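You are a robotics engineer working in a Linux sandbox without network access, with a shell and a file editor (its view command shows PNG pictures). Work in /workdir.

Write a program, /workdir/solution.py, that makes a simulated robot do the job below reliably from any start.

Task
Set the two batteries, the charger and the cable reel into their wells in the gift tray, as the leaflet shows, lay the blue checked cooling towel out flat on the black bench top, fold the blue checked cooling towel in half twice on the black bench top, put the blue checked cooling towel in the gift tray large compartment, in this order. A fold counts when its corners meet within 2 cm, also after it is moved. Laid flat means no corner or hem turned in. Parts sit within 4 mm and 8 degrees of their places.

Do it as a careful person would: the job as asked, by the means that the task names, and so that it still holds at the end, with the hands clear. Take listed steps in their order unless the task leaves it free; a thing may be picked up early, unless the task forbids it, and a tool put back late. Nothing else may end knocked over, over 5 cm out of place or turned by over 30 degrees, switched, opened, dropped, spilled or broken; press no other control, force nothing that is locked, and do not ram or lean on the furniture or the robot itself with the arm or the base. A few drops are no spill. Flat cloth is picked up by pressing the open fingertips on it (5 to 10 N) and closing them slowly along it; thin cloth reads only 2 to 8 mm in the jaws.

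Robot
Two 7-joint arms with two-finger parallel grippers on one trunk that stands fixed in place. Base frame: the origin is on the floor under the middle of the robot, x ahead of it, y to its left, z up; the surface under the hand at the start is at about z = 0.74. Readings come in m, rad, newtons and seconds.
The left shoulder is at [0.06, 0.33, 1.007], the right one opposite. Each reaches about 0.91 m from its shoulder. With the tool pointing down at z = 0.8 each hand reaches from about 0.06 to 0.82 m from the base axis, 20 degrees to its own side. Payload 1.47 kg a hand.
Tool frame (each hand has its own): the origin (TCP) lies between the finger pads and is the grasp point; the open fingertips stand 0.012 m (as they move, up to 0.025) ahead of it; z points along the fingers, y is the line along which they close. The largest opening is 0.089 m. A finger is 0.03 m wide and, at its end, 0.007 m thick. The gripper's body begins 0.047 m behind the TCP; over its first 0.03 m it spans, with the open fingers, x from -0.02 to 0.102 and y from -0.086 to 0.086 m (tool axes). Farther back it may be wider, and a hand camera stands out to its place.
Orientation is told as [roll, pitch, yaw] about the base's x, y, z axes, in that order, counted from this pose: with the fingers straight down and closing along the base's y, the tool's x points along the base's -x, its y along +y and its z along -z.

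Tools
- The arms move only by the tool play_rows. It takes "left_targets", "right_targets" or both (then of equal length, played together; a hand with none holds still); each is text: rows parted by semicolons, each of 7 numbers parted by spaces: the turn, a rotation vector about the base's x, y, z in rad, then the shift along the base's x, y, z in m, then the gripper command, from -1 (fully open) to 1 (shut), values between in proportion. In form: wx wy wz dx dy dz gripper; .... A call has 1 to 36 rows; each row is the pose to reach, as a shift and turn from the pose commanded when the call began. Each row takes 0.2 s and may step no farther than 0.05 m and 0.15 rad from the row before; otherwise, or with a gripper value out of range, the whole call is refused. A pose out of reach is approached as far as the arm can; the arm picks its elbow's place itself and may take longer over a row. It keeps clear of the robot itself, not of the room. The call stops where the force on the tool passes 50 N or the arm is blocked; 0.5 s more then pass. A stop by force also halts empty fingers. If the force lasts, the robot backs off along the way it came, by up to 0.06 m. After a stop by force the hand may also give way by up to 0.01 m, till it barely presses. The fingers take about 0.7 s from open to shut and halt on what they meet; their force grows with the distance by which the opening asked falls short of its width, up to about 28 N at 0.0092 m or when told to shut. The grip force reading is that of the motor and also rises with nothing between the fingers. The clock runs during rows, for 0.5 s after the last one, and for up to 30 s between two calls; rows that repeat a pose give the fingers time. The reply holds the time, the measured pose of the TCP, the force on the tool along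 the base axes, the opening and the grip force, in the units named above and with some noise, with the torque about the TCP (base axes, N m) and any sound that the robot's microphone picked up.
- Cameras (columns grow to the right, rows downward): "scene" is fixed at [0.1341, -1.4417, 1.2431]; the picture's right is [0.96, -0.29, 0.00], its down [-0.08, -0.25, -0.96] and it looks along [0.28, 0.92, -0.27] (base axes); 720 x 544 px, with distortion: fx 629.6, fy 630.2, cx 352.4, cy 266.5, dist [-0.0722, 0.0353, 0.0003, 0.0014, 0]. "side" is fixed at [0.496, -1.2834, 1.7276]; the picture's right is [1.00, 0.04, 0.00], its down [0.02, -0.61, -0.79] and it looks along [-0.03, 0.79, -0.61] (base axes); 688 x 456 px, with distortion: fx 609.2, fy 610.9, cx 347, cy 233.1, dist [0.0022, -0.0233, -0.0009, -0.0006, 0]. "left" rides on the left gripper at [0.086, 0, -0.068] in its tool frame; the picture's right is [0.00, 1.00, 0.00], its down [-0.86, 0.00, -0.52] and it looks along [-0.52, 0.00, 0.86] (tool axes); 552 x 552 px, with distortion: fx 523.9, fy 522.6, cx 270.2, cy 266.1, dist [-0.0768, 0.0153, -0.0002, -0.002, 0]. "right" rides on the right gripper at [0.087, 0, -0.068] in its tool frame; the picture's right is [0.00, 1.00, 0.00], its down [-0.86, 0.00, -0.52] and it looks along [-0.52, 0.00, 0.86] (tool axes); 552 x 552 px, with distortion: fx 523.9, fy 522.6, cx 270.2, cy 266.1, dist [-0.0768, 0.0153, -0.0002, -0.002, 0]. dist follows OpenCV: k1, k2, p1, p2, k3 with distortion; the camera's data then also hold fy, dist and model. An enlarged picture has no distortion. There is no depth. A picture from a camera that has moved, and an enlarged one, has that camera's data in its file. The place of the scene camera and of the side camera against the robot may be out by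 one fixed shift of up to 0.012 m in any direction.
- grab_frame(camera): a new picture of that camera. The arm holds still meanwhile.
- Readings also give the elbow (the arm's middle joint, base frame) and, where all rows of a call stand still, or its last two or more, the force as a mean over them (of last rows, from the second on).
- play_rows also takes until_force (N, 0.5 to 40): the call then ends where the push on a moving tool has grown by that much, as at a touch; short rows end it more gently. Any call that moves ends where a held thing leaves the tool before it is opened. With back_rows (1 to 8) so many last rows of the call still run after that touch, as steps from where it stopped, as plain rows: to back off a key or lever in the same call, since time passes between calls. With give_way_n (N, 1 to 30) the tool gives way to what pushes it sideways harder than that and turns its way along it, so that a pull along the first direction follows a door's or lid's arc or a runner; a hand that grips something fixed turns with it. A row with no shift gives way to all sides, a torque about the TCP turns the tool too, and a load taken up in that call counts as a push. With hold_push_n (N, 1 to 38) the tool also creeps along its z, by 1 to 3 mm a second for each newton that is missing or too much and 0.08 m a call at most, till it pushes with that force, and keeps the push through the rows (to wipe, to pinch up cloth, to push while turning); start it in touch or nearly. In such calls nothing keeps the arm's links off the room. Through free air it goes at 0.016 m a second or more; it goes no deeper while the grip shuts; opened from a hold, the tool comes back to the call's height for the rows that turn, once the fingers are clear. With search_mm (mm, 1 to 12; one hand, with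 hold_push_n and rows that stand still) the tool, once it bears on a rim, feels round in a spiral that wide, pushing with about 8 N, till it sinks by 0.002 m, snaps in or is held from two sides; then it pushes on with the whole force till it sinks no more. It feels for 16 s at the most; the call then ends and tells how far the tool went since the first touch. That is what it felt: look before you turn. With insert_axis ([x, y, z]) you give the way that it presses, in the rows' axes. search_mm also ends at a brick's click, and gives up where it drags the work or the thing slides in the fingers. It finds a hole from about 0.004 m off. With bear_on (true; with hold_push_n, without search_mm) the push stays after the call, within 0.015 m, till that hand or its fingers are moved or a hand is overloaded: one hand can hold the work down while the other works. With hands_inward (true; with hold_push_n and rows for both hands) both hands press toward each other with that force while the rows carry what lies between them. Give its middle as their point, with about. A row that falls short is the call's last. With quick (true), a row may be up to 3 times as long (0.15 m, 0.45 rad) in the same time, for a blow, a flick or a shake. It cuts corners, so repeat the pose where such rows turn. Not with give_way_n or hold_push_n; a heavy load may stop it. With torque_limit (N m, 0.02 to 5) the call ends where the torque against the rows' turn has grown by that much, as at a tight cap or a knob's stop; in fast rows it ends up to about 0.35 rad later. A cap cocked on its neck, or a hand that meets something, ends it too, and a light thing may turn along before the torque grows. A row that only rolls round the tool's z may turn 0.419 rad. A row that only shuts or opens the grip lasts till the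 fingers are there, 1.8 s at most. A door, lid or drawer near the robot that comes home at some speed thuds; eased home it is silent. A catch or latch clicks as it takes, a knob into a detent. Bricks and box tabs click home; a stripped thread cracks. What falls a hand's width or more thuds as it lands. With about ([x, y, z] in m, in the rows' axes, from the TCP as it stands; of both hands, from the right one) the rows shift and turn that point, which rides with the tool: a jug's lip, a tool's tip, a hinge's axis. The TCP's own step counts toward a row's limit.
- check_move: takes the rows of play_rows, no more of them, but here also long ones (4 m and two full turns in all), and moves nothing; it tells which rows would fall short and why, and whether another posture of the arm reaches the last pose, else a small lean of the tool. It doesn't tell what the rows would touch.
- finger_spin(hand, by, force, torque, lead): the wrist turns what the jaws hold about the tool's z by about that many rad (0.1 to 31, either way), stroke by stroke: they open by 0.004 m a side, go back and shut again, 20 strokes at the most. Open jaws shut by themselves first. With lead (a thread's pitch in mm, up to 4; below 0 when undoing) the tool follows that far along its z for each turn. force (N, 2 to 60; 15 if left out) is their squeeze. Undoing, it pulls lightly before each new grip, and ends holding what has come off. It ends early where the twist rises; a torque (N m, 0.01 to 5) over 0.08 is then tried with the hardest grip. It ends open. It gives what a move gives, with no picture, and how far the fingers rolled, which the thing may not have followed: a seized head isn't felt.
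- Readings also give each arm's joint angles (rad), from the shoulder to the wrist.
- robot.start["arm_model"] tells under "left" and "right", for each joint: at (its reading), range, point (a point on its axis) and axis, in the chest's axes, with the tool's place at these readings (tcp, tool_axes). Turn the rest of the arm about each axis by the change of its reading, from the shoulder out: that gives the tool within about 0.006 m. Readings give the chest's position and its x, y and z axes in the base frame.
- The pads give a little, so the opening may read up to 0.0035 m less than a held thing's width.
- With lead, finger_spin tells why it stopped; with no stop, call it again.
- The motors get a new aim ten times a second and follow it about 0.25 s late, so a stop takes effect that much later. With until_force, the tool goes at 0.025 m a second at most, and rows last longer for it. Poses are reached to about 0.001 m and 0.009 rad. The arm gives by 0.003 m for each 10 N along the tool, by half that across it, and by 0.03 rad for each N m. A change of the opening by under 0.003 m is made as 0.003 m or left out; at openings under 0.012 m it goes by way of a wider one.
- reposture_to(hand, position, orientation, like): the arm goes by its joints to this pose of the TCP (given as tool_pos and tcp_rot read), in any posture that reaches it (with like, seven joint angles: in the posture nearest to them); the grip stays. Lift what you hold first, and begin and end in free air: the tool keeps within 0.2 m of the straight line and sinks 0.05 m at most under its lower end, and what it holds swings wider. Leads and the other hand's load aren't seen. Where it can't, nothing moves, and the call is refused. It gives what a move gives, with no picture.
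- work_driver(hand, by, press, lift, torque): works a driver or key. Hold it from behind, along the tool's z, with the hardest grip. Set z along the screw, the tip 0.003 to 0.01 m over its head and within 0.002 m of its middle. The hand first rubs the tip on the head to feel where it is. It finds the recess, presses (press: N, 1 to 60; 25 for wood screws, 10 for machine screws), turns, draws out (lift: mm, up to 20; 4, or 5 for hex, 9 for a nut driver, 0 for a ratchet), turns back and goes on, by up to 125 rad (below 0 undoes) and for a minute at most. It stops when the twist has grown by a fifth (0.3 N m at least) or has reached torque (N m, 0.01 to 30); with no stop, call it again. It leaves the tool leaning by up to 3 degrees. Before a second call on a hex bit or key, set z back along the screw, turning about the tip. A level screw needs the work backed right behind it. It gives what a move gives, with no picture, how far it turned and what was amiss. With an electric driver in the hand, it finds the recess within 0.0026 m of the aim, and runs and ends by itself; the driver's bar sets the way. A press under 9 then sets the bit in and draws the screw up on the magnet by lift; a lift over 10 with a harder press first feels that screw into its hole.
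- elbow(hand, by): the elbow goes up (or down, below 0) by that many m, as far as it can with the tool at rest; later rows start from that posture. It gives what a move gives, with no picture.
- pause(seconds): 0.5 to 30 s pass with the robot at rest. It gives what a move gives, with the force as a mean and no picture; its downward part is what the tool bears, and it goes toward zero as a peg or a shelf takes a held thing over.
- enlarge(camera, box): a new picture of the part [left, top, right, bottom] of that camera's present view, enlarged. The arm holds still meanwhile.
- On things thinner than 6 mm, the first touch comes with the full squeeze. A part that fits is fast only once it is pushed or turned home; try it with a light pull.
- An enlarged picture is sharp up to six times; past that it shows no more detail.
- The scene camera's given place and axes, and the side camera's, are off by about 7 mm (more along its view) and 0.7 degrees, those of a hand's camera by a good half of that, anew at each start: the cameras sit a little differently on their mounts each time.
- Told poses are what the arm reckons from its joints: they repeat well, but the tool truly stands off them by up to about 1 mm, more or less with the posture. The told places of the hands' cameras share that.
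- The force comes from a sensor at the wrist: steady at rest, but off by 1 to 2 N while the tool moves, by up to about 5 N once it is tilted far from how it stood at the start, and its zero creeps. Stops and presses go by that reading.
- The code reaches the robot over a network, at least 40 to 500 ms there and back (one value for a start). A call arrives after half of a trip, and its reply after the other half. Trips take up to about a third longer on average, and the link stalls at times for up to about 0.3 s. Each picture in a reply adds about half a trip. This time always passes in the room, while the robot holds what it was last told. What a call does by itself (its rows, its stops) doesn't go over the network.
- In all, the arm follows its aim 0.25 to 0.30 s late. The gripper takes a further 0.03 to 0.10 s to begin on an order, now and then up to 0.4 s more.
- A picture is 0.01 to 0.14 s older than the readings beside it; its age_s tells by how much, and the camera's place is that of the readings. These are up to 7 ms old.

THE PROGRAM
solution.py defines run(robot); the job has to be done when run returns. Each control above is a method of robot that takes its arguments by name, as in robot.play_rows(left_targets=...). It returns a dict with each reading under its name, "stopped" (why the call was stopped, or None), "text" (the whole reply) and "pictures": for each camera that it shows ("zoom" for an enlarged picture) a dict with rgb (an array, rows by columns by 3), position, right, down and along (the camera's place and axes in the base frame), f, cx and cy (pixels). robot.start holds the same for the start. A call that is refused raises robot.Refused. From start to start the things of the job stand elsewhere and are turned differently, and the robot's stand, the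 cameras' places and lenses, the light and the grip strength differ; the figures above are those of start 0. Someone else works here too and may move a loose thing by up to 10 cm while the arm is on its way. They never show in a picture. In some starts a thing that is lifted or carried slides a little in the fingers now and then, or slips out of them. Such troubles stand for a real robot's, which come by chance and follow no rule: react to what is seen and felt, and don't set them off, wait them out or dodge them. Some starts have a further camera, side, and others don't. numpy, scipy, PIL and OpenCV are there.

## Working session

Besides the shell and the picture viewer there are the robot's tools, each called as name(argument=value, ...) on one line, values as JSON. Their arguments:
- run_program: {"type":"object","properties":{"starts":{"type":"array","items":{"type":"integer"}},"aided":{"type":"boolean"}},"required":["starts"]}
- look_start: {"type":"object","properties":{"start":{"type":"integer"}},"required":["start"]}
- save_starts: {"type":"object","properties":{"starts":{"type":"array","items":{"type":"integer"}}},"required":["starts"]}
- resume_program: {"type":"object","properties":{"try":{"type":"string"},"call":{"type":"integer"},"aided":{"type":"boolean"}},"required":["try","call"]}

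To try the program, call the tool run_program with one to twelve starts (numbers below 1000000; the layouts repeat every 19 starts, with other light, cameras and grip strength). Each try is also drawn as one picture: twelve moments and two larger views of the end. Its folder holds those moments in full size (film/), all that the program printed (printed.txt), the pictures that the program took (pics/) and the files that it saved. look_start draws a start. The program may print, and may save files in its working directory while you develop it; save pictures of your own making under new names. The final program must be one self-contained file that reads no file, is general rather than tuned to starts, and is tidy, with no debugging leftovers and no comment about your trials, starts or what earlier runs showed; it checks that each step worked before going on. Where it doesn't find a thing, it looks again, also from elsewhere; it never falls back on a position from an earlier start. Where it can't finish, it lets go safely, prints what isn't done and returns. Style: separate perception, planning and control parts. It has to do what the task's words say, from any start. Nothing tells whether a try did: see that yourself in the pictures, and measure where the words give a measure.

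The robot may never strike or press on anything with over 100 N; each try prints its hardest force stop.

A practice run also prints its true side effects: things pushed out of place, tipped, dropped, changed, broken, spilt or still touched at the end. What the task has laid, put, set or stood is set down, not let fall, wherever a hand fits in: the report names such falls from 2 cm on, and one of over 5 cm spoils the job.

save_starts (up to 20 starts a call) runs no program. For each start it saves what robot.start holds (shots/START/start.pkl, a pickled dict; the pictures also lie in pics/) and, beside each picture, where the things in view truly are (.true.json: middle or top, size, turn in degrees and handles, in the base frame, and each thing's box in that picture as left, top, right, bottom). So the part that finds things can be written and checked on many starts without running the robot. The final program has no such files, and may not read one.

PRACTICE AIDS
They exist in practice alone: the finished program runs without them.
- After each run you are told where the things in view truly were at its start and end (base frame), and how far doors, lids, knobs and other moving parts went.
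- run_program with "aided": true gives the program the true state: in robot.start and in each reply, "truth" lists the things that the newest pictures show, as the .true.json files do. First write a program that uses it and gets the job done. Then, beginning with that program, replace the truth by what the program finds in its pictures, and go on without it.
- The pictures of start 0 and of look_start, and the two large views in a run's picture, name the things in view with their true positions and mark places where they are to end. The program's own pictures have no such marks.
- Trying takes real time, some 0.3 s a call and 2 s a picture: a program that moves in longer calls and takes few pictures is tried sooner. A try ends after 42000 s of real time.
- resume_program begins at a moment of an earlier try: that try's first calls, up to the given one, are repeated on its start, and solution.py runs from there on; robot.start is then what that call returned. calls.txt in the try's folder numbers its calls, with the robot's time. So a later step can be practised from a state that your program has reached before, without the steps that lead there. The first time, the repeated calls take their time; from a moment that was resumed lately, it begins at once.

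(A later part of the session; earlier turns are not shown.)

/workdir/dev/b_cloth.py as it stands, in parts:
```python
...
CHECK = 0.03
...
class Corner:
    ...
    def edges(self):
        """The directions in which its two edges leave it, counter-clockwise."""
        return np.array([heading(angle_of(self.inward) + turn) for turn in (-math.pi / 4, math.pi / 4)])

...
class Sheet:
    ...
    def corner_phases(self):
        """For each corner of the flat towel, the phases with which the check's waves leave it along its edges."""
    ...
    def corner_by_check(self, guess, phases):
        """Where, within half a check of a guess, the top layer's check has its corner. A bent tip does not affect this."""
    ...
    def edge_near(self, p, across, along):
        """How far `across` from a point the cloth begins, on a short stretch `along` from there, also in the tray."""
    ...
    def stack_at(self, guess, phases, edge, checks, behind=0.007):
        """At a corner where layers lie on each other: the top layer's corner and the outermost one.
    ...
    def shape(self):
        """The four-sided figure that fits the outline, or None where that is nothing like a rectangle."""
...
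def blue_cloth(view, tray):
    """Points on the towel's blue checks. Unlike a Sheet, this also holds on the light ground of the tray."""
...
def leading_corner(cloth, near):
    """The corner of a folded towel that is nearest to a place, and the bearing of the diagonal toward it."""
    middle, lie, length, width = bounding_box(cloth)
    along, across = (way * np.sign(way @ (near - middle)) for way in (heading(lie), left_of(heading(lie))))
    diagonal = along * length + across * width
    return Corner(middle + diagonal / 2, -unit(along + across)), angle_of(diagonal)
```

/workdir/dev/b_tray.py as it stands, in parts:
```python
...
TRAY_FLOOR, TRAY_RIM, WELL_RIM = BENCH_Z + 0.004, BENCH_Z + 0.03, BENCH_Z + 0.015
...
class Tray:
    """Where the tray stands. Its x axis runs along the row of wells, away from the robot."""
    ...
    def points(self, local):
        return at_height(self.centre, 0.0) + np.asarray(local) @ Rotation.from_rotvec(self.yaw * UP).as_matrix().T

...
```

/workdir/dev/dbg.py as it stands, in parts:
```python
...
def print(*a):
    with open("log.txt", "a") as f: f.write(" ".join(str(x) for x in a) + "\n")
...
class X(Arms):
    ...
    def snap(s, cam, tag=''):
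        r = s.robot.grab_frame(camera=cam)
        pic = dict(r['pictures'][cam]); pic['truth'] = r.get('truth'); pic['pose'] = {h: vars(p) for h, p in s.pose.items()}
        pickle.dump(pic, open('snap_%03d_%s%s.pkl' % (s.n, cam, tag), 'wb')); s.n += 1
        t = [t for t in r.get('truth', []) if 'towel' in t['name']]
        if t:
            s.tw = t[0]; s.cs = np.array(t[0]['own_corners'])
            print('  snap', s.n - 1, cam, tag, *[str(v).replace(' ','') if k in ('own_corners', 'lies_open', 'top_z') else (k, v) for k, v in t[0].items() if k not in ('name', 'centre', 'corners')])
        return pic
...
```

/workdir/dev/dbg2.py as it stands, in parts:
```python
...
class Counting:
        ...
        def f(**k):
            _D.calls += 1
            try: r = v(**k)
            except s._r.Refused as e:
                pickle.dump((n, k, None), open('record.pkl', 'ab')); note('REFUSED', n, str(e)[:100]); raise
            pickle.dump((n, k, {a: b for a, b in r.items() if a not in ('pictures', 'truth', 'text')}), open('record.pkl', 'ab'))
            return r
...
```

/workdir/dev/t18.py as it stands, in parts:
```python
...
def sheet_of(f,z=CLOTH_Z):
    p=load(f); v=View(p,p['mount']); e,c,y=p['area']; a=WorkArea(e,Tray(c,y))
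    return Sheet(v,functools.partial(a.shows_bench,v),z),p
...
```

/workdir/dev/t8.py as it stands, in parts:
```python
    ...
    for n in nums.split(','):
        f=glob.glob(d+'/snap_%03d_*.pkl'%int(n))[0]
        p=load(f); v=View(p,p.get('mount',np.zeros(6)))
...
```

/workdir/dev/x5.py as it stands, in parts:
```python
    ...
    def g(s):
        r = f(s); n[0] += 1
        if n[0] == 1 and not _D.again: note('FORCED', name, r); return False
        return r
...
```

View /workdir/v/a.jpg

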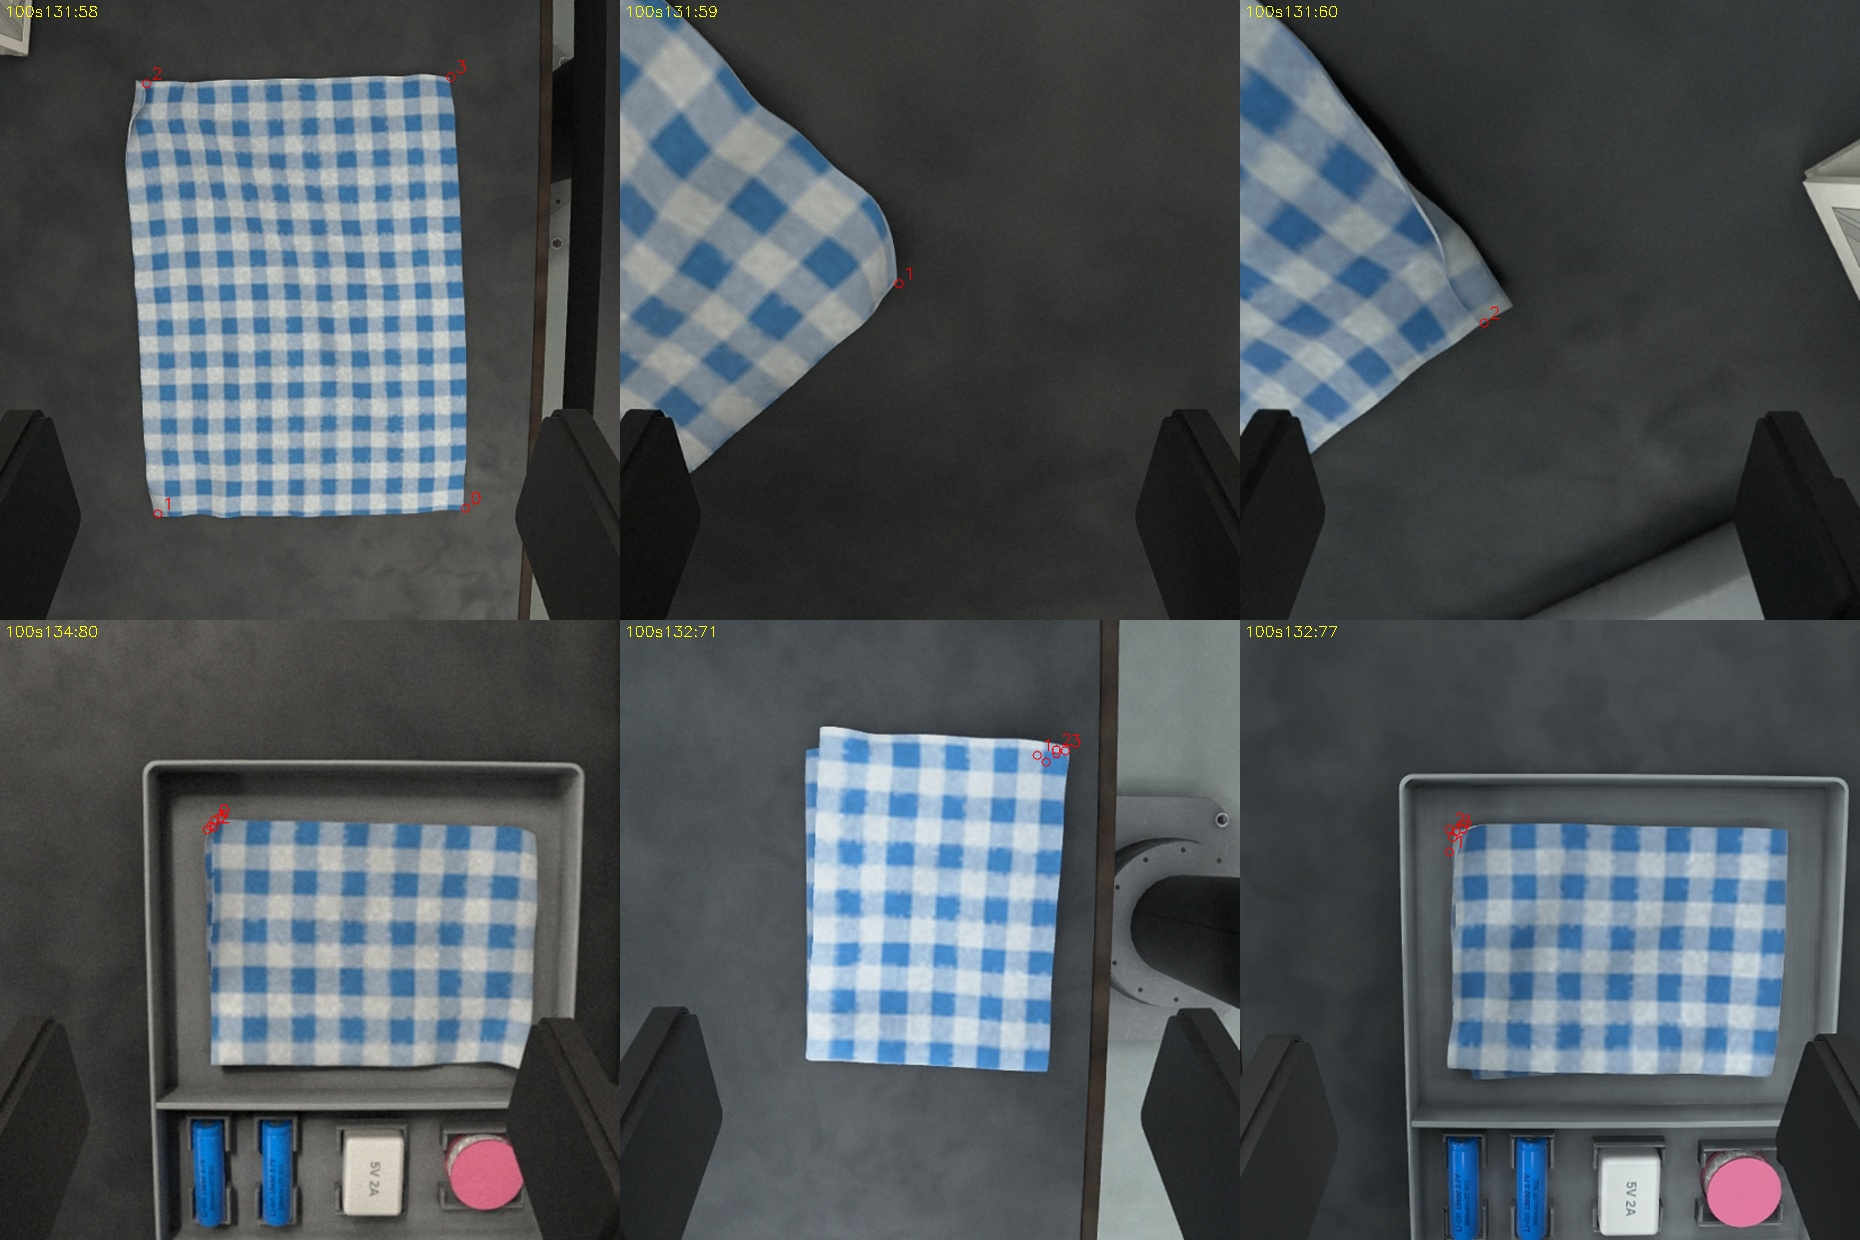

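```bash
cd /workdir/dev; cat > /tmp/d3.py <<'EOF'
import glob,re,numpy as np
def corners(l):
    m=re.findall(r'(-?\d+),(-?\d+),(-?\d+)',l or ''); return np.array(m,float) if len(m)==4 else None
for d in sorted(glob.glob('/workdir/runs/09[4-7]_start*')+glob.glob('/workdir/runs/1??_start*')):
    try: L=open(d+'/log.txt').read().split('\n')
    except: continue
    lays=0;firsts=0;lap=0;Q=[];flat=None;lift=None;half=None;feel=''
    for l in L:
        if l.startswith('== lap'): lap=int(l.split()[-1])
        if l.startswith('< lay_out') and 'True' in l: lays+=1
        if l.startswith('first'): firsts+=1
        if l.startswith('survey'):
            if 'SPREAD' in l: Q.append(corners(l))
            else: last=l
        if l.startswith('== fold_len'): flat=last
        if l.startswith('== fold_across'): Q=[]; half=last
        if l.startswith('lifted') and not Q: lift=l.split()[1][:4]
        if l.startswith('feel'): feel=l[5:]
        if l.startswith('< fold_twice') and len(Q)>1:
            C=np.array(eval(re.findall(r'\[\[.*\]\]',flat)[0])); nl=np.argmax(C[:,1]-C[:,0]); fl=np.argmax(C[:,1]+C[:,0])
            print(d[14:].replace('_start','s'),'lap',lap,'firsts',firsts,'lays',lays,'top',nl,'blunt',re.findall(r'\((\d+ \d+ \d+ \d+)\)',flat)[0],'zNL %d zFL %d'%(C[nl,2]*1000-741,C[fl,2]*1000-741),'lift',lift,'| top z',[int(q[nl,2]) for q in Q],'inner',[int(q[fl,2]) for q in Q],l.split()[-1])
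EOF
python3 /tmp/d3.py; cat t18.py | head -30
```

```text
097s100 lap 0 firsts 2 lays 1 top 0 blunt 8 4 3 7 zNL 0 zFL 15 lift 3.60 | top z [21, 15, 16] inner [11, 7, 8] True
097s100 lap 1 firsts 4 lays 5 top 1 blunt 5 6 2 9 zNL 0 zFL 14 lift 8.00 | top z [20, 22, 19, 22, 19, 19] inner [19, 14, 3, 14, 17, 16] False
097s100 lap 2 firsts 6 lays 7 top 1 blunt 6 5 4 9 zNL 0 zFL 13 lift 7.20 | top z [18, 17, 12, 17] inner [17, 12, 4, 12] True
097s101 lap 0 firsts 2 lays 2 top 3 blunt 5 5 3 5 zNL 0 zFL 2 lift 9.60 | top z [31, 20, 18] inner [7, 7, 8] True
097s101 lap 1 firsts 5 lays 4 top 1 blunt 3 6 4 2 zNL 3 zFL 4 lift 9.60 | top z [10, 8, 7, 10] inner [0, 0, 0, 0] False
097s101 lap 2 firsts 11 lays 9 top 3 blunt 7 5 4 7 zNL 0 zFL 9 lift 6.40 | top z [15, 14, 17] inner [12, 8, 8] True
097s91 lap 0 firsts 2 lays 1 top 0 blunt 5 4 9 2 zNL 11 zFL 2 lift 9.10 | top z [13, 6, 5] inner [4, 2, 2] True
097s91 lap 1 firsts 5 lays 2 top 0 blunt 4 3 10 3 zNL 10 zFL 1 lift 10.1 | top z [9, 6, 7] inner [4, 3, 3] True
097s92 lap 0 firsts 4 lays 1 top 0 blunt 2 6 0 0 zNL 3 zFL 27 lift 4.00 | top z [9, 7] inner [30, 0] False
097s92 lap 1 firsts 7 lays 2 top 0 blunt 4 0 2 3 zNL 9 zFL 7 lift 6.10 | top z [14, 5, 9] inner [3, 3, 2] True
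097s92 lap 2 firsts 10 lays 5 top 3 blunt 7 5 2 7 zNL 0 zFL 16 lift 4.00 | top z [20, 18, 16] inner [16, 10, 10] True
097s93 lap 0 firsts 1 lays 3 top 2 blunt 4 8 6 6 zNL 0 zFL 16 lift 4.40 | top z [18, 13, 13] inner [15, 13, 12] True
097s93 lap 1 firsts 2 lays 4 top 2 blunt 3 0 6 8 zNL 0 zFL 9 lift 5.30 | top z [24, 14, 14] inner [14, 11, 11] True
097s94 lap 0 firsts 3 lays 2 top 3 blunt 6 3 3 6 zNL 0 zFL 0 lift 4.40 | top z [18, 15, 9, 17, 17] inner [12, 7, 2, 5, 5] True
097s94 lap 2 firsts 9 lays 9 top 0 blunt 8 7 10 3 zNL 10 zFL 15 lift 6.50 | top z [1, 1] inner [2, 2] False
097s94 lap 3 firsts 10 lays 11 top 2 blunt 3 6 5 6 zNL 6 zFL 9 lift 6.50 | top z [37, 37] inner [35, 35] False
097s95 lap 0 firsts 1 lays 2 top 3 blunt 4 6 1 8 zNL 0 zFL 3 lift 4.30 | top z [17, 15] inner [5, 5] True
097s95 lap 1 firsts 5 lays 3 top 1 blunt 8 8 2 5 zNL 8 zFL 12 lift 4.80 | top z [16, 11, 11] inner [7, 6, 6] True
097s95 lap 2 firsts 10 lays 5 top 2 blunt 9 2 4 5 zNL 11 zFL 7 lift 6.40 | top z [15, 12] inner [13, 11] True
097s96 lap 0 firsts 3 lays 1 top 2 blunt 6 3 3 3 zNL 3 zFL 10 lift 6.80 | top z [14, 6, 8] inner [6, 5, 7] True
097s96 lap 1 firsts 5 lays 2 top 1 blunt 2 3 0 5 zNL 6 zFL 9 lift 6.80 | top z [7, 4, 4, 3] inner [6, 4, 3, 3] False
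097s96 lap 2 firsts 6 lays 6 top 2 blunt 8 3 8 6 zNL 0 zFL 9 lift 5.20 | top z [21, 13, 13] inner [12, 9, 9] True
097s97 lap 0 firsts 4 lays 2 top 0 blunt 7 3 9 4 zNL 7 zFL 1 lift 4.80 | top z [9, 8, 9] inner [9, 9, 8] True
097s97 lap 2 firsts 15 lays 6 top 3 blunt 6 4 0 3 zNL 6 zFL 4 lift 6.30 | top z [26, 5] inner [7, 4] True
097s99 lap 0 firsts 1 lays 1 top 2 blunt 7 4 4 0 zNL 1 zFL 9 lift 4.40 | top z [8, 10, 8, 10] inner [13, 10, 9, 8] True
097s99 lap 1 firsts 4 lays 4 top 1 blunt 6 11 7 7 zNL 0 zFL 8 lift 4.40 | top z [16, 13, 14] inner [10, 8, 8] True
100s127 lap 0 firsts 3 lays 8 top 2 blunt 7 0 1 7 zNL 0 zFL 19 lift 4.80 | top z [28, 16, 17, 16] inner [11, 11, 11, 9] True
100s128 lap 0 firsts 2 lays 1 top 2 blunt 6 0 7 0 zNL 6 zFL 8 lift 3.60 | top z [6, 7, 10, 10] inner [21, 11, 10, 9] True
100s129 lap 0 firsts 2 lays 2 top 2 blunt 7 5 6 0 zNL 7 zFL 9 lift 5.00 | top z [27, 15, 16, 14] inner [12, 11, 11, 10] True
100s130 lap 0 firsts 2 lays 2 top 1 blunt 0 6 0 7 zNL 0 zFL 12 lift 4.90 | top z [12, 9, 11, 7] inner [15, 8, 8, 5] True
100s132 lap 0 firsts 6 lays 1 top 3 blunt 6 9 6 5 zNL 0 zFL 0 lift 3.60 | top z [27, 17, 21, 20] inner [8, 5, 6, 6] True
100s133 lap 0 firsts 1 lays 1 top 2 blunt 7 4 6 0 zNL 2 zFL 10 lift 3.60 | top z [17, 12, 15, 10] inner [25, 14, 15, 10] True
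100s134 lap 0 firsts 5 lays 5 top 0 blunt 7 3 6 8 zNL 0 zFL 11 lift 5.90 | top z [23, 15, 14] inner [20, 14, 11] True
100s135 lap 0 firsts 1 lays 1 top 2 blunt 6 3 4 0 zNL 1 zFL 9 lift 3.50 | top z [19, 2, 5, 3] inner [20, 8, 5, 5] True
100s136 lap 0 firsts 1 lays 1 top 2 blunt 4 3 7 0 zNL 2 zFL 10 lift 4.30 | top z [15, 9, 8] inner [11, 7, 4] True
100s137 lap 0 firsts 5 lays 3 top 3 blunt 7 8 5 5 zNL 0 zFL 14 lift 5.20 | top z [12, 12, 12, 13, 14] inner [14, 8, 9, 8, 7] True
100s138 lap 0 firsts 2 lays 1 top 3 blunt 3 6 0 6 zNL 7 zFL 12 lift 5.30 | top z [10, 11, 10] inner [8, 7, 6] True
from env import *
import re
def sheet_of(f,z=CLOTH_Z):
    p=load(f); v=View(p,p['mount']); e,c,y=p['area']; a=WorkArea(e,Tray(c,y))
    return Sheet(v,functools.partial(a.shows_bench,v),z),p
def phases(sh):
    P=sh.shape.points; out=[]
    for a,b in zip(P,np.roll(P,-1,0)):
        u=unit(b-a); L=np.linalg.norm(b-a)
        out.append(np.mean([sh.check_waves(a+u*s,u,left_of(u),.06)[1] for s in np.arange(.03,L-.09,.03)]))
    return np.array(out)
def find(sh,p,first,second,ph1,ph2,skip=.03):
    for _ in range(2):
        w=sh.check_waves(p+skip*(first+second),first,second,.06)*np.exp(-2j*math.pi*skip/CHECK)
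        d=-np.angle(w/np.array([ph1,ph2]))*CHECK/2/math.pi
        p=p+d[0]*first+d[1]*second
    return p,np.abs(w)
if __name__=='__main__':
  for d in sorted(glob.glob('/workdir/runs/%s/'%sys.argv[1])):
    L=[l for l in open(d+'log.txt') if l.startswith(('survey','released'))]
    for i,l in enumerate(L):
        if not l.startswith('released'): continue
        fs=[glob.glob(d+'snap_%03d_*.pkl'%int(L[k].split()[1]))[0] for k in (i-1,i+1,i+2)]
        flat,p0=sheet_of(fs[0]); ph=phases(flat); half,p1=sheet_of(fs[1],.7435)
        print(d.split('/')[-2],'phases mm',(-np.angle(ph)*30/2/math.pi).round(1),np.abs(ph).round(2))
        F=np.array(tw(p0)['own_corners']); C=np.array(tw(p1)['own_corners']); P=flat.shape.points
        idx=[np.argmin(np.linalg.norm(F[:,:2]-q,axis=1)) for q in P]
        ex=flat.shape.middle_of('near').inward; ey=left_of(ex)
        for nm,k,kk,s,way in (('R',0,1,0,ey),('L',3,2,2,-ey)):
            q,w=find(half,P[k],ex,way,ph[1],ph[s])
```

```bash
cd /workdir; for s in 127 129 130 131 134 137; do echo == $s; awk '/^< lay_out.*True/{p=1} /^== fold_len/{p=0} p' runs/100_start$s/log.txt | grep -E "^survey|lay_out|^first" | sed -E 's/\[\[.*\]\]//; s/real.*//' | cut -c1-100; done
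```

```text
== 127
< lay_out snap 52 t 391 
survey 52 call 231 0.936 ([259. 389. 305. 399.] 26 (9 27 26 1))  0.930 
< lay_out snap 55 t 468 
survey 55 call 270 0.990 ([287. 395. 299. 396.] 15 (9 13 0 26))  0.970 
survey 56 call 283 0.992 ([287. 397. 299. 395.] 14 (10 7 0 26))  0.980 
< lay_out snap 59 t 564 
survey 59 call 319 0.987 ([290. 389. 298. 398.] 18 (7 1 28 5))  0.980 
survey 60 call 332 0.991 ([290. 389. 297. 398.] 6 (7 2 19 5))  0.980 
survey 61 call 345 0.994 ([289. 390. 298. 398.] 6 (7 1 16 5))  0.980 
survey 64 call 388 0.270 None  0.270 
first True
< lay_out snap 68 t 790 
survey 69 call 437 0.443 ([216. 413. 133. 254.] 60 (0 30 5 0)) 01:66,-62,-16 z16 23:88,2,4 z4
first True
< lay_out snap 75 t 938 
survey 75 call 509 0.960 ([302. 388. 274. 394.] 15 (4 22 2 24))  0.950 
survey 76 call 522 0.960 ([301. 387. 274. 394.] 14 (4 10 2 24))  0.950 
< lay_out snap 79 t 1031 
survey 79 call 560 0.991 ([292. 393. 295. 397.] 17 (12 4 28 6))  0.980 
survey 80 call 581 0.991 ([292. 394. 294. 395.] 9 (6 5 21 6))  0.980 
survey 81 call 594 0.992 ([292. 394. 293. 396.] 5 (6 5 18 6))  0.980 
< lay_out snap 84 t 1173 
survey 84 call 632 0.973 ([302. 387. 278. 400.] 13 (7 18 7 20))  0.960 
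survey 85 call 645 0.973 ([301. 386. 278. 401.] 13 (7 11 7 20))  0.950 
survey 86 call 658 0.973 ([301. 385. 279. 401.] 14 (7 12 8 20))  0.950 
< lay_out snap 89 t 1304 
survey 89 call 695 0.991 ([293. 391. 293. 397.] 8 (8 0 20 8))  0.980 
survey 90 call 716 0.997 ([293. 391. 294. 397.] 3 (7 0 1 7))  0.990 
== 129
< lay_out snap 42 t 408 
survey 42 call 229 0.496 None  0.500 
first True
< lay_out snap 48 t 552 
survey 48 call 298 0.994 ([294. 384. 297. 397.] 6 (12 5 6 0))  0.980 
survey 49 call 311 0.997 ([295. 384. 297. 398.] 3 (7 5 6 0))  0.980 
== 130
< lay_out snap 43 t 345 
survey 43 call 208 0.634 ([153. 366. 235. 400.] 16 (11 0 3 8))  0.630 
< lay_out snap 46 t 416 
survey 46 call 246 0.999 ([295. 391. 294. 398.] 8 (0 20 0 7))  0.990 
survey 47 call 259 1.005 ([295. 393. 294. 398.] 3 (0 6 0 7))  1.000 
== 131
< lay_out snap 49 t 596 
survey 49 call 293 0.974 ([286. 394. 297. 388.] 9 (16 11 11 6))  0.960 
survey 50 call 314 0.982 ([287. 394. 297. 389.] 8 (16 2 4 5))  0.970 
< lay_out snap 53 t 724 
survey 53 call 350 0.984 ([285. 393. 299. 394.] 7 (6 18 1 13))  0.970 
survey 54 call 371 0.985 ([285. 393. 299. 394.] 7 (6 10 1 15))  0.970 
< lay_out snap 57 t 856 
survey 57 call 409 0.968 ([285. 388. 293. 394.] 8 (5 7 17 6))  0.960 
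survey 58 call 422 0.971 ([285. 388. 293. 394.] 6 (5 7 5 5))  0.960 
== 134
< lay_out snap 50 t 640 
survey 50 call 326 0.911 ([260. 396. 271. 397.] 26 (8 0 8 3))  0.900 
< lay_out snap 53 t 711 
survey 53 call 361 0.993 ([300. 395. 287. 398.] 16 (9 16 1 13))  0.970 
survey 54 call 390 1.002 ([299. 395. 290. 398.] 10 (6 6 2 12))  0.990 
< lay_out snap 57 t 850 
survey 57 call 424 0.986 ([285. 387. 302. 399.] 15 (6 7 28 7))  0.970 
survey 58 call 437 0.996 ([286. 390. 302. 398.] 16 (7 7 8 5))  0.980 
< lay_out snap 61 t 956 
survey 61 call 474 1.007 ([296. 395. 295. 399.] 12 (5 20 3 4))  0.990 
survey 62 call 487 1.008 ([295. 394. 296. 399.] 12 (6 10 4 5))  0.990 
< lay_out snap 65 t 1066 
survey 65 call 523 1.004 ([293. 394. 296. 398.] 4 (9 8 6 9))  0.990 
survey 66 call 552 1.007 ([294. 396. 294. 399.] 4 (7 3 6 8))  0.990 
== 137
< lay_out snap 55 t 616 
survey 55 call 354 0.874 ([305. 357. 255. 378.] 25 (15 16 0 8))  0.870 
< lay_out snap 58 t 686 
survey 58 call 391 0.998 ([293. 392. 296. 396.] 8 (13 4 8 5))  0.990 
survey 59 call 404 1.001 ([293. 392. 297. 398.] 8 (13 4 8 5))  1.000 
< lay_out snap 62 t 783 
survey 62 call 439 0.994 ([295. 386. 295. 398.] 6 (7 15 5 5))  0.980 
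survey 63 call 452 0.997 ([294. 388. 295. 397.] 3 (7 8 5 5))  0.980 
```

```bash
cd /workdir/dev; cat > /tmp/f1.py <<'EOF'
from t18 import *
mm=lambda v:(np.asarray(v)*1000).round().astype(int)
ims=[];lab=[]
for d in sorted(glob.glob('/workdir/runs/100_start*')+glob.glob('/workdir/runs/097_start*')):
    L=open(d+'/log.txt').read().split('\n'); seen=set()
    for l in L:
        if l.startswith('survey'): last=l
        if l.startswith('== fold_len'):
            n=int(last.split()[1]); f=glob.glob(d+'/snap_%03d_*'%n)
            if not f: continue
            sh,p=sheet_of(f[0]); ph=sh.corner_phases(); C=np.array(tw(p)['own_corners']); out=[]
            for c,q in zip(sh.shape.corners,ph):
                k=sh.corner_by_check(c,q); t=C[np.argmin(np.linalg.norm(C[:,:2]-c.p,axis=1))]
                e=[sh.edge_near(k.p,*E) for E in (k.edges,k.edges[::-1])]
                out.append('%3d%3d e%3d%3d d%2d t%3d%3d z%2d'%(*mm(c.edges@(k.p-c.p)),*mm(e),mm(np.linalg.norm(sh.outline-k.p,axis=1).min()),*mm(k.edges@(t[:2]-k.p)),mm(t[2]-.741)))
            print(d[14:].replace('_start','s')+':%d'%n,' |'.join(out),tw(p).get('lies_open'))
EOF
PYTHONPATH=. python3 /tmp/f1.py
```

```text
Traceback (most recent call last):
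  File "/tmp/f1.py", line 1, in <module>
    from t18 import *
  File "/workdir/dev/t18.py", line 1, in <module>
    from env import *
  File "/workdir/dev/env.py", line 2, in <module>
    from ld import *
  File "/workdir/dev/ld.py", line 1, in <module>
    import pickle, glob, numpy as np, cv2, sys
ModuleNotFoundError: No module named 'cv2'
```

```bash
cd /workdir/dev; cp /tmp/f1.py t40.py; python3 t40.py
```

```text
097s100:60   2  0 e -1  1 d 7 t  6  5 z 5 | -1 -6 e  4  1 d 9 t  5  6 z 0 | -2  0 e -1  0 d 5 t 10  8 z15 | -4  4 e  2  1 d 7 t  7  3 z 0 0.99
097s100:104   1  0 e  1  3 d 4 t  3  3 z 3 | -1  1 e  1 -1 d 6 t  6  5 z 9 | -4 -1 e  2  0 d 7 t  5 14 z14 | -1  1 e -2  1 d12 t 14 17 z 0 0.99
097s100:135   0  0 e  2  1 d 7 t  5  4 z 3 | -1  1 e  1 -1 d 5 t  6  6 z 9 | -3  1 e  0  1 d 6 t  9  8 z13 |  0  0 e -1 -1 d11 t 14 11 z 0 1.0
097s101:59   2 -1 e  1  1 d 4 t  2  3 z 0 |  0 -3 e  1  1 d 7 t  1  5 z 0 | -4 -2 e  2  4 d 7 t  6  4 z 2 | -1  2 e  2  1 d 4 t  3  3 z 0 1.0
097s101:96   1  0 e  0  0 d 3 t  1  1 z 0 |  0 -2 e  1  1 d 8 t  6  3 z 0 | -1 -1 e  2 -1 d 6 t  4  6 z 4 | -3  0 e  2  1 d 5 t  5  1 z 3 0.99
097s101:145   2 -2 e  1  1 d 7 t  5  5 z 0 |  1 -4 e  0  1 d 7 t  7  6 z11 | -4 -3 e  1  6 d 9 t 10  7 z 9 | -1  2 e  2  0 d 6 t  7  2 z 0 0.98
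097s102:47   0  0 e  0 -1 d 7 t  6  4 z 0 | -1 -8 e  2  9 d16 t 16 27 z12 |  3  0 e -1  1 d 4 t  6  4 z 8 |  0  1 e  1  1 d 1 t  0  0 z 1 0.99
097s91:46   2 -1 e -1  1 d 4 t  3  3 z 0 |  2 -7 e  4  2 d 8 t  9  3 z 3 |  0  0 e  0  0 d 9 t  6  7 z 2 | -1  2 e  0  1 d 3 t  0  6 z11 0.98
097s91:79   1 -1 e  0  1 d 4 t  0  4 z 0 | -4 -4 e  3  2 d 9 t 11  8 z13 |  1  0 e  0  0 d10 t  7  6 z 1 | -2  2 e  1  0 d 3 t  2  5 z10 0.99
097s92:66  -1 -1 e  0  1 d 3 t  2  3 z 0 | -2  2 e  2  1 d 6 t  7  4 z 2 | -9  4 e  6 -1 d 7 t 13  7 z27 |  1  0 e  0  0 d 1 t -3  1 z 3 0.98
097s92:92   2 -2 e -1  1 d 4 t  2  4 z 0 | -3 -5 e  1  1 d 5 t  5  6 z 9 | -1 -2 e  0  1 d 4 t  3  4 z 7 |  0  2 e  0 -1 d 2 t  0  5 z 9 0.98
097s92:134   0  0 e  1  1 d 7 t  4  6 z 0 |  0 -1 e  0 -1 d 5 t  7  6 z 9 | -5 -1 e  3  3 d 7 t 11  9 z16 | -1  3 e  1  0 d 6 t  1  5 z 0 0.99
097s93:62   2 -2 e  0  0 d 4 t  1  3 z 0 | -2 -2 e  2  2 d12 t 16  9 z18 | -1 -1 e  1  1 d 8 t 10 13 z16 | -1  0 e  3  1 d 6 t  4  4 z 0 1.0
097s93:82   6 -5 e  0  0 d 3 t  1  3 z 1 | -3 -5 e  1  1 d 5 t  2  7 z 8 | -5 -1 e  0  1 d11 t 13 12 z 9 |  1  3 e  1  1 d 5 t  3  3 z 0 0.99
097s94:82  -1 -1 e  1  1 d 7 t  2  4 z 0 | -1  0 e -1 -1 d 4 t  3  4 z 8 | -4 -2 e  2  3 d 7 t  5  6 z 0 |  0  2 e  1  0 d 4 t  4  3 z 0 1.0
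097s94:125   3 -4 e -1  0 d 2 t  2  1 z 7 | -3-10 e  2 12 d17 t 12 28 z11 |  2  0 e  0  1 d 4 t  7  6 z 9 | -1  2 e  5  2 d 4 t  6  1 z 2 0.97
097s94:162   3 -2 e -2  0 d 7 t  3  5 z 4 |  1 -2 e  1  0 d 8 t  7 11 z15 |  0 -1 e  7  0 d10 t 12 14 z15 | -3 -5 e  2 13 d12 t 10 26 z10 0.98
097s94:182   0 -1 e  0 -1 d 3 t  0  3 z 3 |  0-10 e  1 12 d16 t  6 30 z 8 |  0  1 e  0  1 d 5 t  8  7 z 9 |  0  3 e  5  2 d 4 t  6  2 z 6 0.96
097s95:47   0 -3 e  1  1 d 6 t  3  8 z 4 | -2  4 e  1 -1 d 5 t  8  4 z15 | -8 -1 e  1  3 d 9 t  0  9 z 3 |  0  4 e  1 -1 d 5 t  3  6 z 0 0.98
097s95:80   3  1 e  0  1 d 5 t  4  3 z 0 | -2 -3 e  1  1 d11 t  9  8 z 1 | -3 -2 e  2  0 d 7 t  9  5 z12 | -4  4 e  1  2 d 6 t  6  7 z 8 0.98
097s95:127   2 -1 e  2 -1 d 9 t  8  6 z 7 | -1 -4 e  1  2 d 6 t  5  6 z 5 | -4  1 e  1  1 d 7 t  6  5 z 7 | -1  3 e  3  3 d 4 t  3  9 z11 0.97
097s96:47   2 -2 e  0 -1 d 7 t  6  6 z 9 | -4 -6 e  1  3 d11 t  8 17 z18 | -2 -1 e  0  1 d 5 t  6  9 z10 | -1  5 e  2  0 d 1 t  0  0 z 3 0.99
097s96:72   0  0 e  1  2 d 3 t  5  2 z12 |  0 -2 e  1  0 d 5 t  5  5 z10 | -5 -1 e  2  1 d 3 t  5  4 z 9 | -2  2 e  1  1 d 5 t  5  6 z 6 0.99
097s96:95   3 -2 e  0  0 d 7 t  5  5 z 6 | -1 -3 e  0 -1 d 6 t  8  7 z14 | -1  0 e  0  1 d10 t 11 10 z 9 | -1 -1 e  2  2 d 7 t  8  3 z 0 1.0
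097s97:60   2 -2 e  1  2 d 8 t  9  7 z 7 | -1 -4 e  1  2 d 8 t 11  7 z13 | -1  1 e -1 -1 d 9 t  7  6 z 1 | -3  3 e  1  2 d 4 t  2  6 z 7 0.99
097s97:88  -3 -1 e  1  2 d 5 t  6  6 z 7 |  2 -2 e  0 -1 d 7 t  9  7 z 9 | -3 -1 e  2  2 d 7 t  1  5 z 0 | -1  1 e  1  0 d 6 t  2  6 z 4 0.97
097s97:136  -3  0 e  2  1 d 8 t  5  8 z 0 |  1 -1 e -1 -1 d 4 t  7  5 z 9 | -3 -3 e  1  2 d 4 t  3  3 z 4 | -2  3 e  1  0 d 3 t -1  5 z 6 1.0
097s98:41   0  0 e  0  0 d 8 t 10  7 z10 | -1 -6 e  1  2 d 8 t 11  5 z10 |  0  2 e -1  0 d 4 t  6  5 z 9 | -1  1 e  1  0 d 1 t  0  1 z 1 0.99
097s98:72   0  0 e  1  2 d 5 t  4  2 z 0 |  0 -3 e  1  1 d 7 t  6  6 z 7 | -4 -1 e  2  1 d 4 t  7  7 z13 | -1  1 e -1 -1 d 6 t  4  6 z 2 0.99
097s99:41   0 -1 e -1 -1 d 7 t  6  3 z 6 | -1 -5 e  1  1 d 8 t  9  8 z13 | -1  0 e  0  1 d 5 t  7  8 z 9 | -3  3 e  2  0 d 1 t  4  0 z 1 1.0
097s99:76   0 -1 e  1  2 d 7 t  7  1 z 0 |  0  2 e  1  0 d10 t 10 12 z19 | -8  4 e  2  2 d11 t  4 16 z 8 | -1  2 e  0 -1 d 6 t  6  5 z 0 0.99
100s127:90   3 -3 e  0  0 d 7 t  4  5 z 0 | -3 -2 e  1  2 d 5 t  1  6 z10 | -4  1 e  0  2 d 4 t  7 10 z19 |  0  1 e  2  2 d 6 t  6  5 z 0 0.99
100s128:43   1  0 e  1  1 d 6 t  5  4 z 4 | -1 -2 e  0  0 d 2 t  5  3 z11 | -2  0 e  0  1 d 9 t 10  8 z 8 | -1  1 e  1  0 d 0 t -1  2 z 6 1.0
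100s129:49   2  1 e  1 -1 d 6 t  5  4 z 5 | -7  1 e  2  1 d 9 t  5 12 z10 | -2 -2 e  1  1 d10 t 11 11 z 9 | -2  3 e  3  1 d 1 t  1  1 z 7 0.98
100s130:47   0 -1 e  1  1 d 1 t  2  0 z 6 |  1 -2 e  1  0 d 6 t  7  5 z 7 | -4 -3 e  2  1 d 3 t  6  6 z12 | -1  3 e  0  1 d 5 t  3  3 z 0 1.0
100s131:58   0 -1 e  1  1 d 6 t  4  3 z 0 | -2 -9 e  2 14 d19 t  8 29 z16 | -1 -1 e  2  1 d 7 t 10 11 z18 | -1  4 e  2  2 d 3 t  4  2 z 3 0.96
100s131:61   1 -2 e  1  1 d 6 t  3  4 z 0 | -1-10 e  2 13 d20 t  8 30 z16 | -1 -1 e  2  1 d 7 t 10 11 z18 |  0  3 e  2  2 d 3 t  4  3 z 3 0.96
100s132:61   0  0 e  1  0 d 5 t  4  3 z 0 | -2  0 e  0 -1 d10 t  7  8 z 3 | -3 -1 e  2  5 d 9 t  3  8 z 0 |  0  0 e  0  0 d 5 t  3  4 z 0 0.98
100s133:43   1  0 e  0  0 d 6 t  6  5 z 6 |  1 -8 e  0  2 d 9 t 11  8 z14 | -1 -1 e -1  2 d 9 t 11 14 z10 | -2  2 e  1  0 d 1 t  1  1 z 2 0.99
100s134:66   1 -2 e  0  1 d 8 t  6  6 z 6 |  1 -4 e  2  1 d 5 t  7  8 z11 | -2 -2 e  0  0 d10 t 15 13 z11 |  2  0 e  1  2 d 6 t  3  3 z 0 0.99
100s135:72   1 -1 e -1  0 d 6 t  8  3 z 9 | -2 -6 e  0  4 d 9 t  8  7 z10 |  0  1 e  0  1 d 4 t  5  6 z 9 | -2  1 e  1 -1 d 1 t  3  1 z 1 0.98
100s136:57   3 -3 e  0  1 d 4 t  7  6 z14 | -2 -4 e  2  1 d 8 t  7  3 z 0 | -1  0 e  0  1 d 9 t 12  9 z10 | -2  3 e  1 -1 d 1 t  0  0 z 2 0.99
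100s137:63   1  0 e  1  1 d 6 t  4  4 z 1 | -2 -3 e  0  1 d12 t  7  9 z 1 | -4 -1 e  1  2 d 9 t 17  6 z14 | -1  2 e  1 -1 d 5 t  5  1 z 0 0.98
100s138:48   1  0 e  1  0 d 3 t  5  1 z 2 |  2  0 e  0  1 d 5 t  4  8 z 9 | -5 -2 e  1  1 d 5 t  4 11 z12 | -1  2 e  1  0 d 6 t  6  7 z 7 0.99
```

```bash
cd /workdir/dev; cat t8.py | head -20; python3 t8.py 4 490 100s127:55,56,59,61,75,76,81,86 100s134:54,58,61,62 100s131:49,50,54,57
```

```text
from env import *
import re
ims=[];lab=[]
for a in sys.argv[3:]:
    run,nums=a.split(':'); r,s=run.split('s')
    d='/workdir/runs/%s_start%s'%(r,s)
    st=glob.glob(d+'/state.pkl')
    for n in nums.split(','):
        f=glob.glob(d+'/snap_%03d_*.pkl'%int(n))[0]
        p=load(f); v=View(p,p.get('mount',np.zeros(6)))
        allow=lambda g:g[...,0]>.2
        if 'area' in p:
            A=WorkArea(p['area'][0],Tray(*p['area'][1:])); allow=lambda g:A.shows_bench(v,g)
        sh=Sheet(v,allow)
        ims.append(draw(sh,tw(p))); lab.append('%s:%s A%.2f'%(run,n,sh.area/TOWEL_LONG/TOWEL_SHORT))
mont('/workdir/v/a.jpg',ims,int(sys.argv[1]),int(sys.argv[2]),labels=lab)
```

View /workdir/v/a.jpg

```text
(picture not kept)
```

```bash
cd /workdir/dev; cat > t41.py <<'EOF'
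from t18 import *
mm=lambda v:(np.asarray(v)*1000).round().astype(int)
for d in sorted(glob.glob('/workdir/runs/100_start*')+glob.glob('/workdir/runs/09[4-7]_start*')):
    try: L=open(d+'/log.txt').read().split('\n')
    except: continue
    for l in L:
        if l.startswith('survey'): last=l
        if l.startswith('== fold_len'): flat=int(last.split()[1])
        if l.startswith('in tray'):
            n=int(l.split()[2]); g=lambda n:glob.glob(d+'/snap_%03d_*'%n)
            if not g(n): continue
            ph=sheet_of(g(flat)[0])[0].corner_phases()[3][::-1]
            s0,p0=sheet_of(g(n-1)[0]); tray=Tray(*p0['area'][1:]); corner,_=leading_corner(blue_cloth(s0.view,tray),tray.points([-.2,.2,0])[:2])
            sh,p=sheet_of(g(n)[0],TRAY_FLOOR+.006); top,outer=sh.stack_at(corner,ph,1,4)
            along,across=outer.edges[1],outer.edges[0]
            print(d[14:].replace('_start','s')+':%d'%n,'outer',mm(outer.edges@(outer.p-corner.p)),'top',mm(outer.edges@(top.p-outer.p)),'edges',mm([sh.edge_near(outer.p+(k*CHECK+.007)*along,across,along) for k in range(5)]),l[l.index(']')+8:])
EOF
python3 t41.py
```

```text
094s50:66 outer [ 0 -2] top [2 5] edges [0 0 1 2 5] 2,6,18 -6,-14,15 2,4,10 4,6,4 SPREAD 25
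094s51:64 outer [-2  0] top [6 5] edges [0 1 2 2 2] 4,2,7 -2,4,4 2,-3,12 -3,-5,13 SPREAD 13
094s54:74 outer [-1 -1] top [1 3] edges [0 0 0 2 2] 2,2,12 0,2,10 1,-2,7 -2,-1,4 SPREAD 9
094s55:83 outer [0 0] top [1 3] edges [0 0 0 0 0] 1,-1,21 -2,-2,16 2,1,6 0,2,4 SPREAD 17
094s56:85 outer [-1 -2] top [4 5] edges [0 0 0 0 1] -4,-5,12 2,-1,17 -1,4,4 3,1,14 SPREAD 14
094s57:85 outer [ 0 -5] top [-1  6] edges [0 0 0 0 0] 0,4,4 -5,-10,4 3,6,15 1,2,14 SPREAD 21
094s58:66 outer [-2  0] top [1 5] edges [0 1 2 1 1] 2,1,12 -2,-3,11 1,1,10 -2,0,4 SPREAD 9
094s60:56 outer [ 0 -7] top [1 5] edges [ 0 -1  0  0  0] 1,-1,8 -3,-3,8 2,3,12 0,3,11 SPREAD 9
094s61:78 outer [ 0 -5] top [3 3] edges [0 0 1 2 3] 1,1,4 7,3,5 -5,-2,8 -3,-2,16 SPREAD 16
095s67:63 outer [ 0 -1] top [6 7] edges [1 1 2 1 1] 4,-1,13 -4,-4,13 2,2,10 -1,4,10 SPREAD 9
095s68:70 outer [-2 -5] top [4 3] edges [0 0 1 2 1] 5,-1,9 -1,3,4 0,-1,16 -3,-2,16 SPREAD 13
095s69:66 outer [-1 -1] top [7 3] edges [0 1 4 5 7] -1,-1,15 -4,-8,8 3,6,12 3,4,9 SPREAD 16
095s70:76 outer [-1 -1] top [16  8] edges [0 0 1 3 4] -4,10,4 -1,8,6 1,-10,12 4,-8,20 SPREAD 25
095s71:68 outer [-2 -3] top [8 8] edges [0 2 3 4 6] 3,5,4 14,5,6 -13,-8,9 -4,-4,16 SPREAD 30
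095s73:82 outer [-1 -1] top [26  2] edges [0 1 3 5 8] -1,-13,10 3,-15,19 -3,15,9 0,13,10 SPREAD 32
095s74:67 outer [-2 -2] top [4 7] edges [0 0 1 2 2] 6,4,7 -4,1,7 2,1,20 -3,-4,18 SPREAD 16
095s75:56 outer [-1 -1] top [5 3] edges [0 0 1 1 1] 2,5,5 -1,3,4 2,-2,15 -1,-5,12 SPREAD 13
095s77:70 outer [0 0] top [ 4 11] edges [0 0 0 0 0] -4,3,8 -2,8,4 7,3,13 -2,-13,12 SPREAD 22
095s78:56 outer [ 0 -4] top [-17   4] edges [  0   2 -18   7 -10] 10,9,7 1,3,9 -2,-4,14 -8,-8,13 SPREAD 25
096s79:71 outer [-14  -4] top [2 2] edges [ 0  0  0 -1 -2] 1,-1,6 0,2,4 1,0,12 -1,0,11 SPREAD 8
096s81:78 outer [-1  0] top [2 4] edges [0 0 1 1 1] 2,1,14 -1,-1,13 1,-1,10 -2,1,9 SPREAD 6
096s82:76 outer [ 0 -4] top [1 3] edges [0 0 0 0 0] 1,-3,9 -2,1,4 1,2,16 0,0,14 SPREAD 12
096s83:75 outer [-1  1] top [6 6] edges [  0 -21   1   2   4] -2,-3,8 -2,4,11 3,0,16 1,-3,12 SPREAD 9
096s84:110 outer [-4 -4] top [2 3] edges [0 1 3 3 3] 1,-4,7 0,3,10 1,3,12 -3,-1,12 SPREAD 9
096s87:70 outer [-1 -5] top [0 4] edges [0 0 1 2 2] -1,0,10 -3,-1,4 3,1,18 1,-1,17 SPREAD 15
096s88:80 outer [-1 -1] top [2 5] edges [0 0 0 0 1] 0,1,11 -4,-4,8 3,1,8 0,1,7 SPREAD 9
096s89:72 outer [ 0 -7] top [1 5] edges [ 0 -1 -1 -1 -1] 2,-3,6 0,2,4 0,2,12 -3,-2,5 SPREAD 9
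096s90:90 outer [-1 -3] top [1 0] edges [0 0 0 0 0] -3,0,4 -1,2,5 -1,2,11 3,-3,21 SPREAD 18
097s100:78 outer [-3  0] top [6 3] edges [0 2 4 5 7] 2,-2,18 -5,-5,11 5,2,14 -1,5,4 SPREAD 16
097s100:153 outer [-1  0] top [4 1] edges [0 0 0 1 3] 2,1,18 -3,-5,23 0,3,6 0,0,7 SPREAD 19
097s101:159 outer [ 3 -1] top [ 4 10] edges [ 0 -3 -3 -4 -4] -6,3,4 -6,-4,10 2,-5,12 10,5,17 SPREAD 20
097s91:60 outer [ 0 -1] top [4 7] edges [0 1 3 4 5] 3,-3,11 -2,-5,7 1,4,6 -2,4,4 SPREAD 10
097s91:93 outer [-1 -1] top [2 5] edges [0 1 1 1 1] 4,1,11 -2,-3,7 -1,-2,6 -2,3,4 SPREAD 9
097s92:107 outer [-2 -3] top [ 6 14] edges [0 0 1 2 3] 9,-1,11 -2,-7,6 1,2,6 -8,6,4 SPREAD 19
097s92:148 outer [-1 -3] top [9 0] edges [0 0 0 1 3] -2,6,4 1,5,8 0,-5,13 0,-6,19 SPREAD 19
097s93:97 outer [-1  1] top [5 7] edges [0 0 1 2 3] -4,-1,6 -3,6,4 5,-1,18 2,-4,16 SPREAD 18
097s94:99 outer [ 1 -4] top [3 4] edges [ 0 -1 -2 -3 -3] -1,2,4 1,1,6 -4,-1,11 3,-1,22 SPREAD 19
097s95:60 outer [ 0 -1] top [31 12] edges [ 0  0 -1 -1 -1] -8,17,6 -4,13,11 4,-17,8 8,-14,18 SPREAD 37
097s95:96 outer [-1 -3] top [13 12] edges [0 0 2 3 4] 1,-7,8 6,-3,14 -7,9,4 -2,3,13 SPREAD 20
097s95:141 outer [-2  0] top [4 6] edges [0 0 1 0 0] -3,1,9 -1,4,9 3,1,15 1,-7,16 SPREAD 13
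097s96:110 outer [-1  0] top [10  5] edges [0 1 1 2 2] -1,5,9 -3,5,8 4,-4,17 -1,-7,16 SPREAD 15
097s97:74 outer [-2 -1] top [2 5] edges [0 1 1 2 2] 3,1,14 -2,-1,13 2,-2,10 -2,1,5 SPREAD 10
097s97:149 outer [-1 -1] top [18  8] edges [ 0 -1 -1  1  3] -4,11,4 -3,9,6 3,-8,8 3,-11,10 SPREAD 24
097s99:91 outer [-2 -3] top [8 5] edges [0 1 2 4 5] 0,-8,13 6,-4,19 -5,7,4 0,4,6 SPREAD 22
100s127:105 outer [-14  -7] top [2 3] edges [ 0  0 -1 -1 -1] -1,-1,6 -3,1,4 4,2,21 1,-1,14 SPREAD 18
100s128:58 outer [ 2 -3] top [1 2] edges [ 0 -1 -1 -1 -1] 6,0,8 1,0,4 -2,1,14 -5,-2,13 SPREAD 11
100s129:65 outer [-12  -2] top [1 3] edges [0 0 0 0 0] -3,-6,8 1,4,4 2,3,20 -1,0,15 SPREAD 16
100s130:64 outer [0 0] top [1 2] edges [ 0  0  0 -1 -1] -1,-2,12 3,4,15 -1,5,7 0,-6,10 SPREAD 12
100s132:77 outer [0 0] top [1 0] edges [0 0 1 2 2] -1,1,4 -3,-8,8 -2,5,10 4,3,26 SPREAD 23
100s133:58 outer [-16  -5] top [0 3] edges [-1 -1 -1  0  1] 6,2,8 1,-2,4 -1,3,18 -5,-2,19 SPREAD 16
100s134:80 outer [-1 -2] top [-30   5] edges [  0   0 -30   2 -29] 2,3,19 -2,-3,19 0,-1,8 -2,1,7 SPREAD 13
100s135:87 outer [-11  -4] top [1 0] edges [ 0 -2 -3 -3 -4] 0,0,8 0,0,6 1,4,8 -2,-4,11 SPREAD 9
100s136:71 outer [-16  -3] top [2 2] edges [0 0 1 2 2] 4,1,6 -1,1,5 0,1,13 -2,-2,11 SPREAD 8
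100s137:79 outer [-2  3] top [2 0] edges [0 1 3 5 5] 0,0,5 0,-3,9 -1,1,12 1,3,19 SPREAD 14
100s138:62 outer [-2 -2] top [2 4] edges [0 0 0 0 0] -3,3,4 0,1,6 0,-3,11 2,-1,15 SPREAD 12
```

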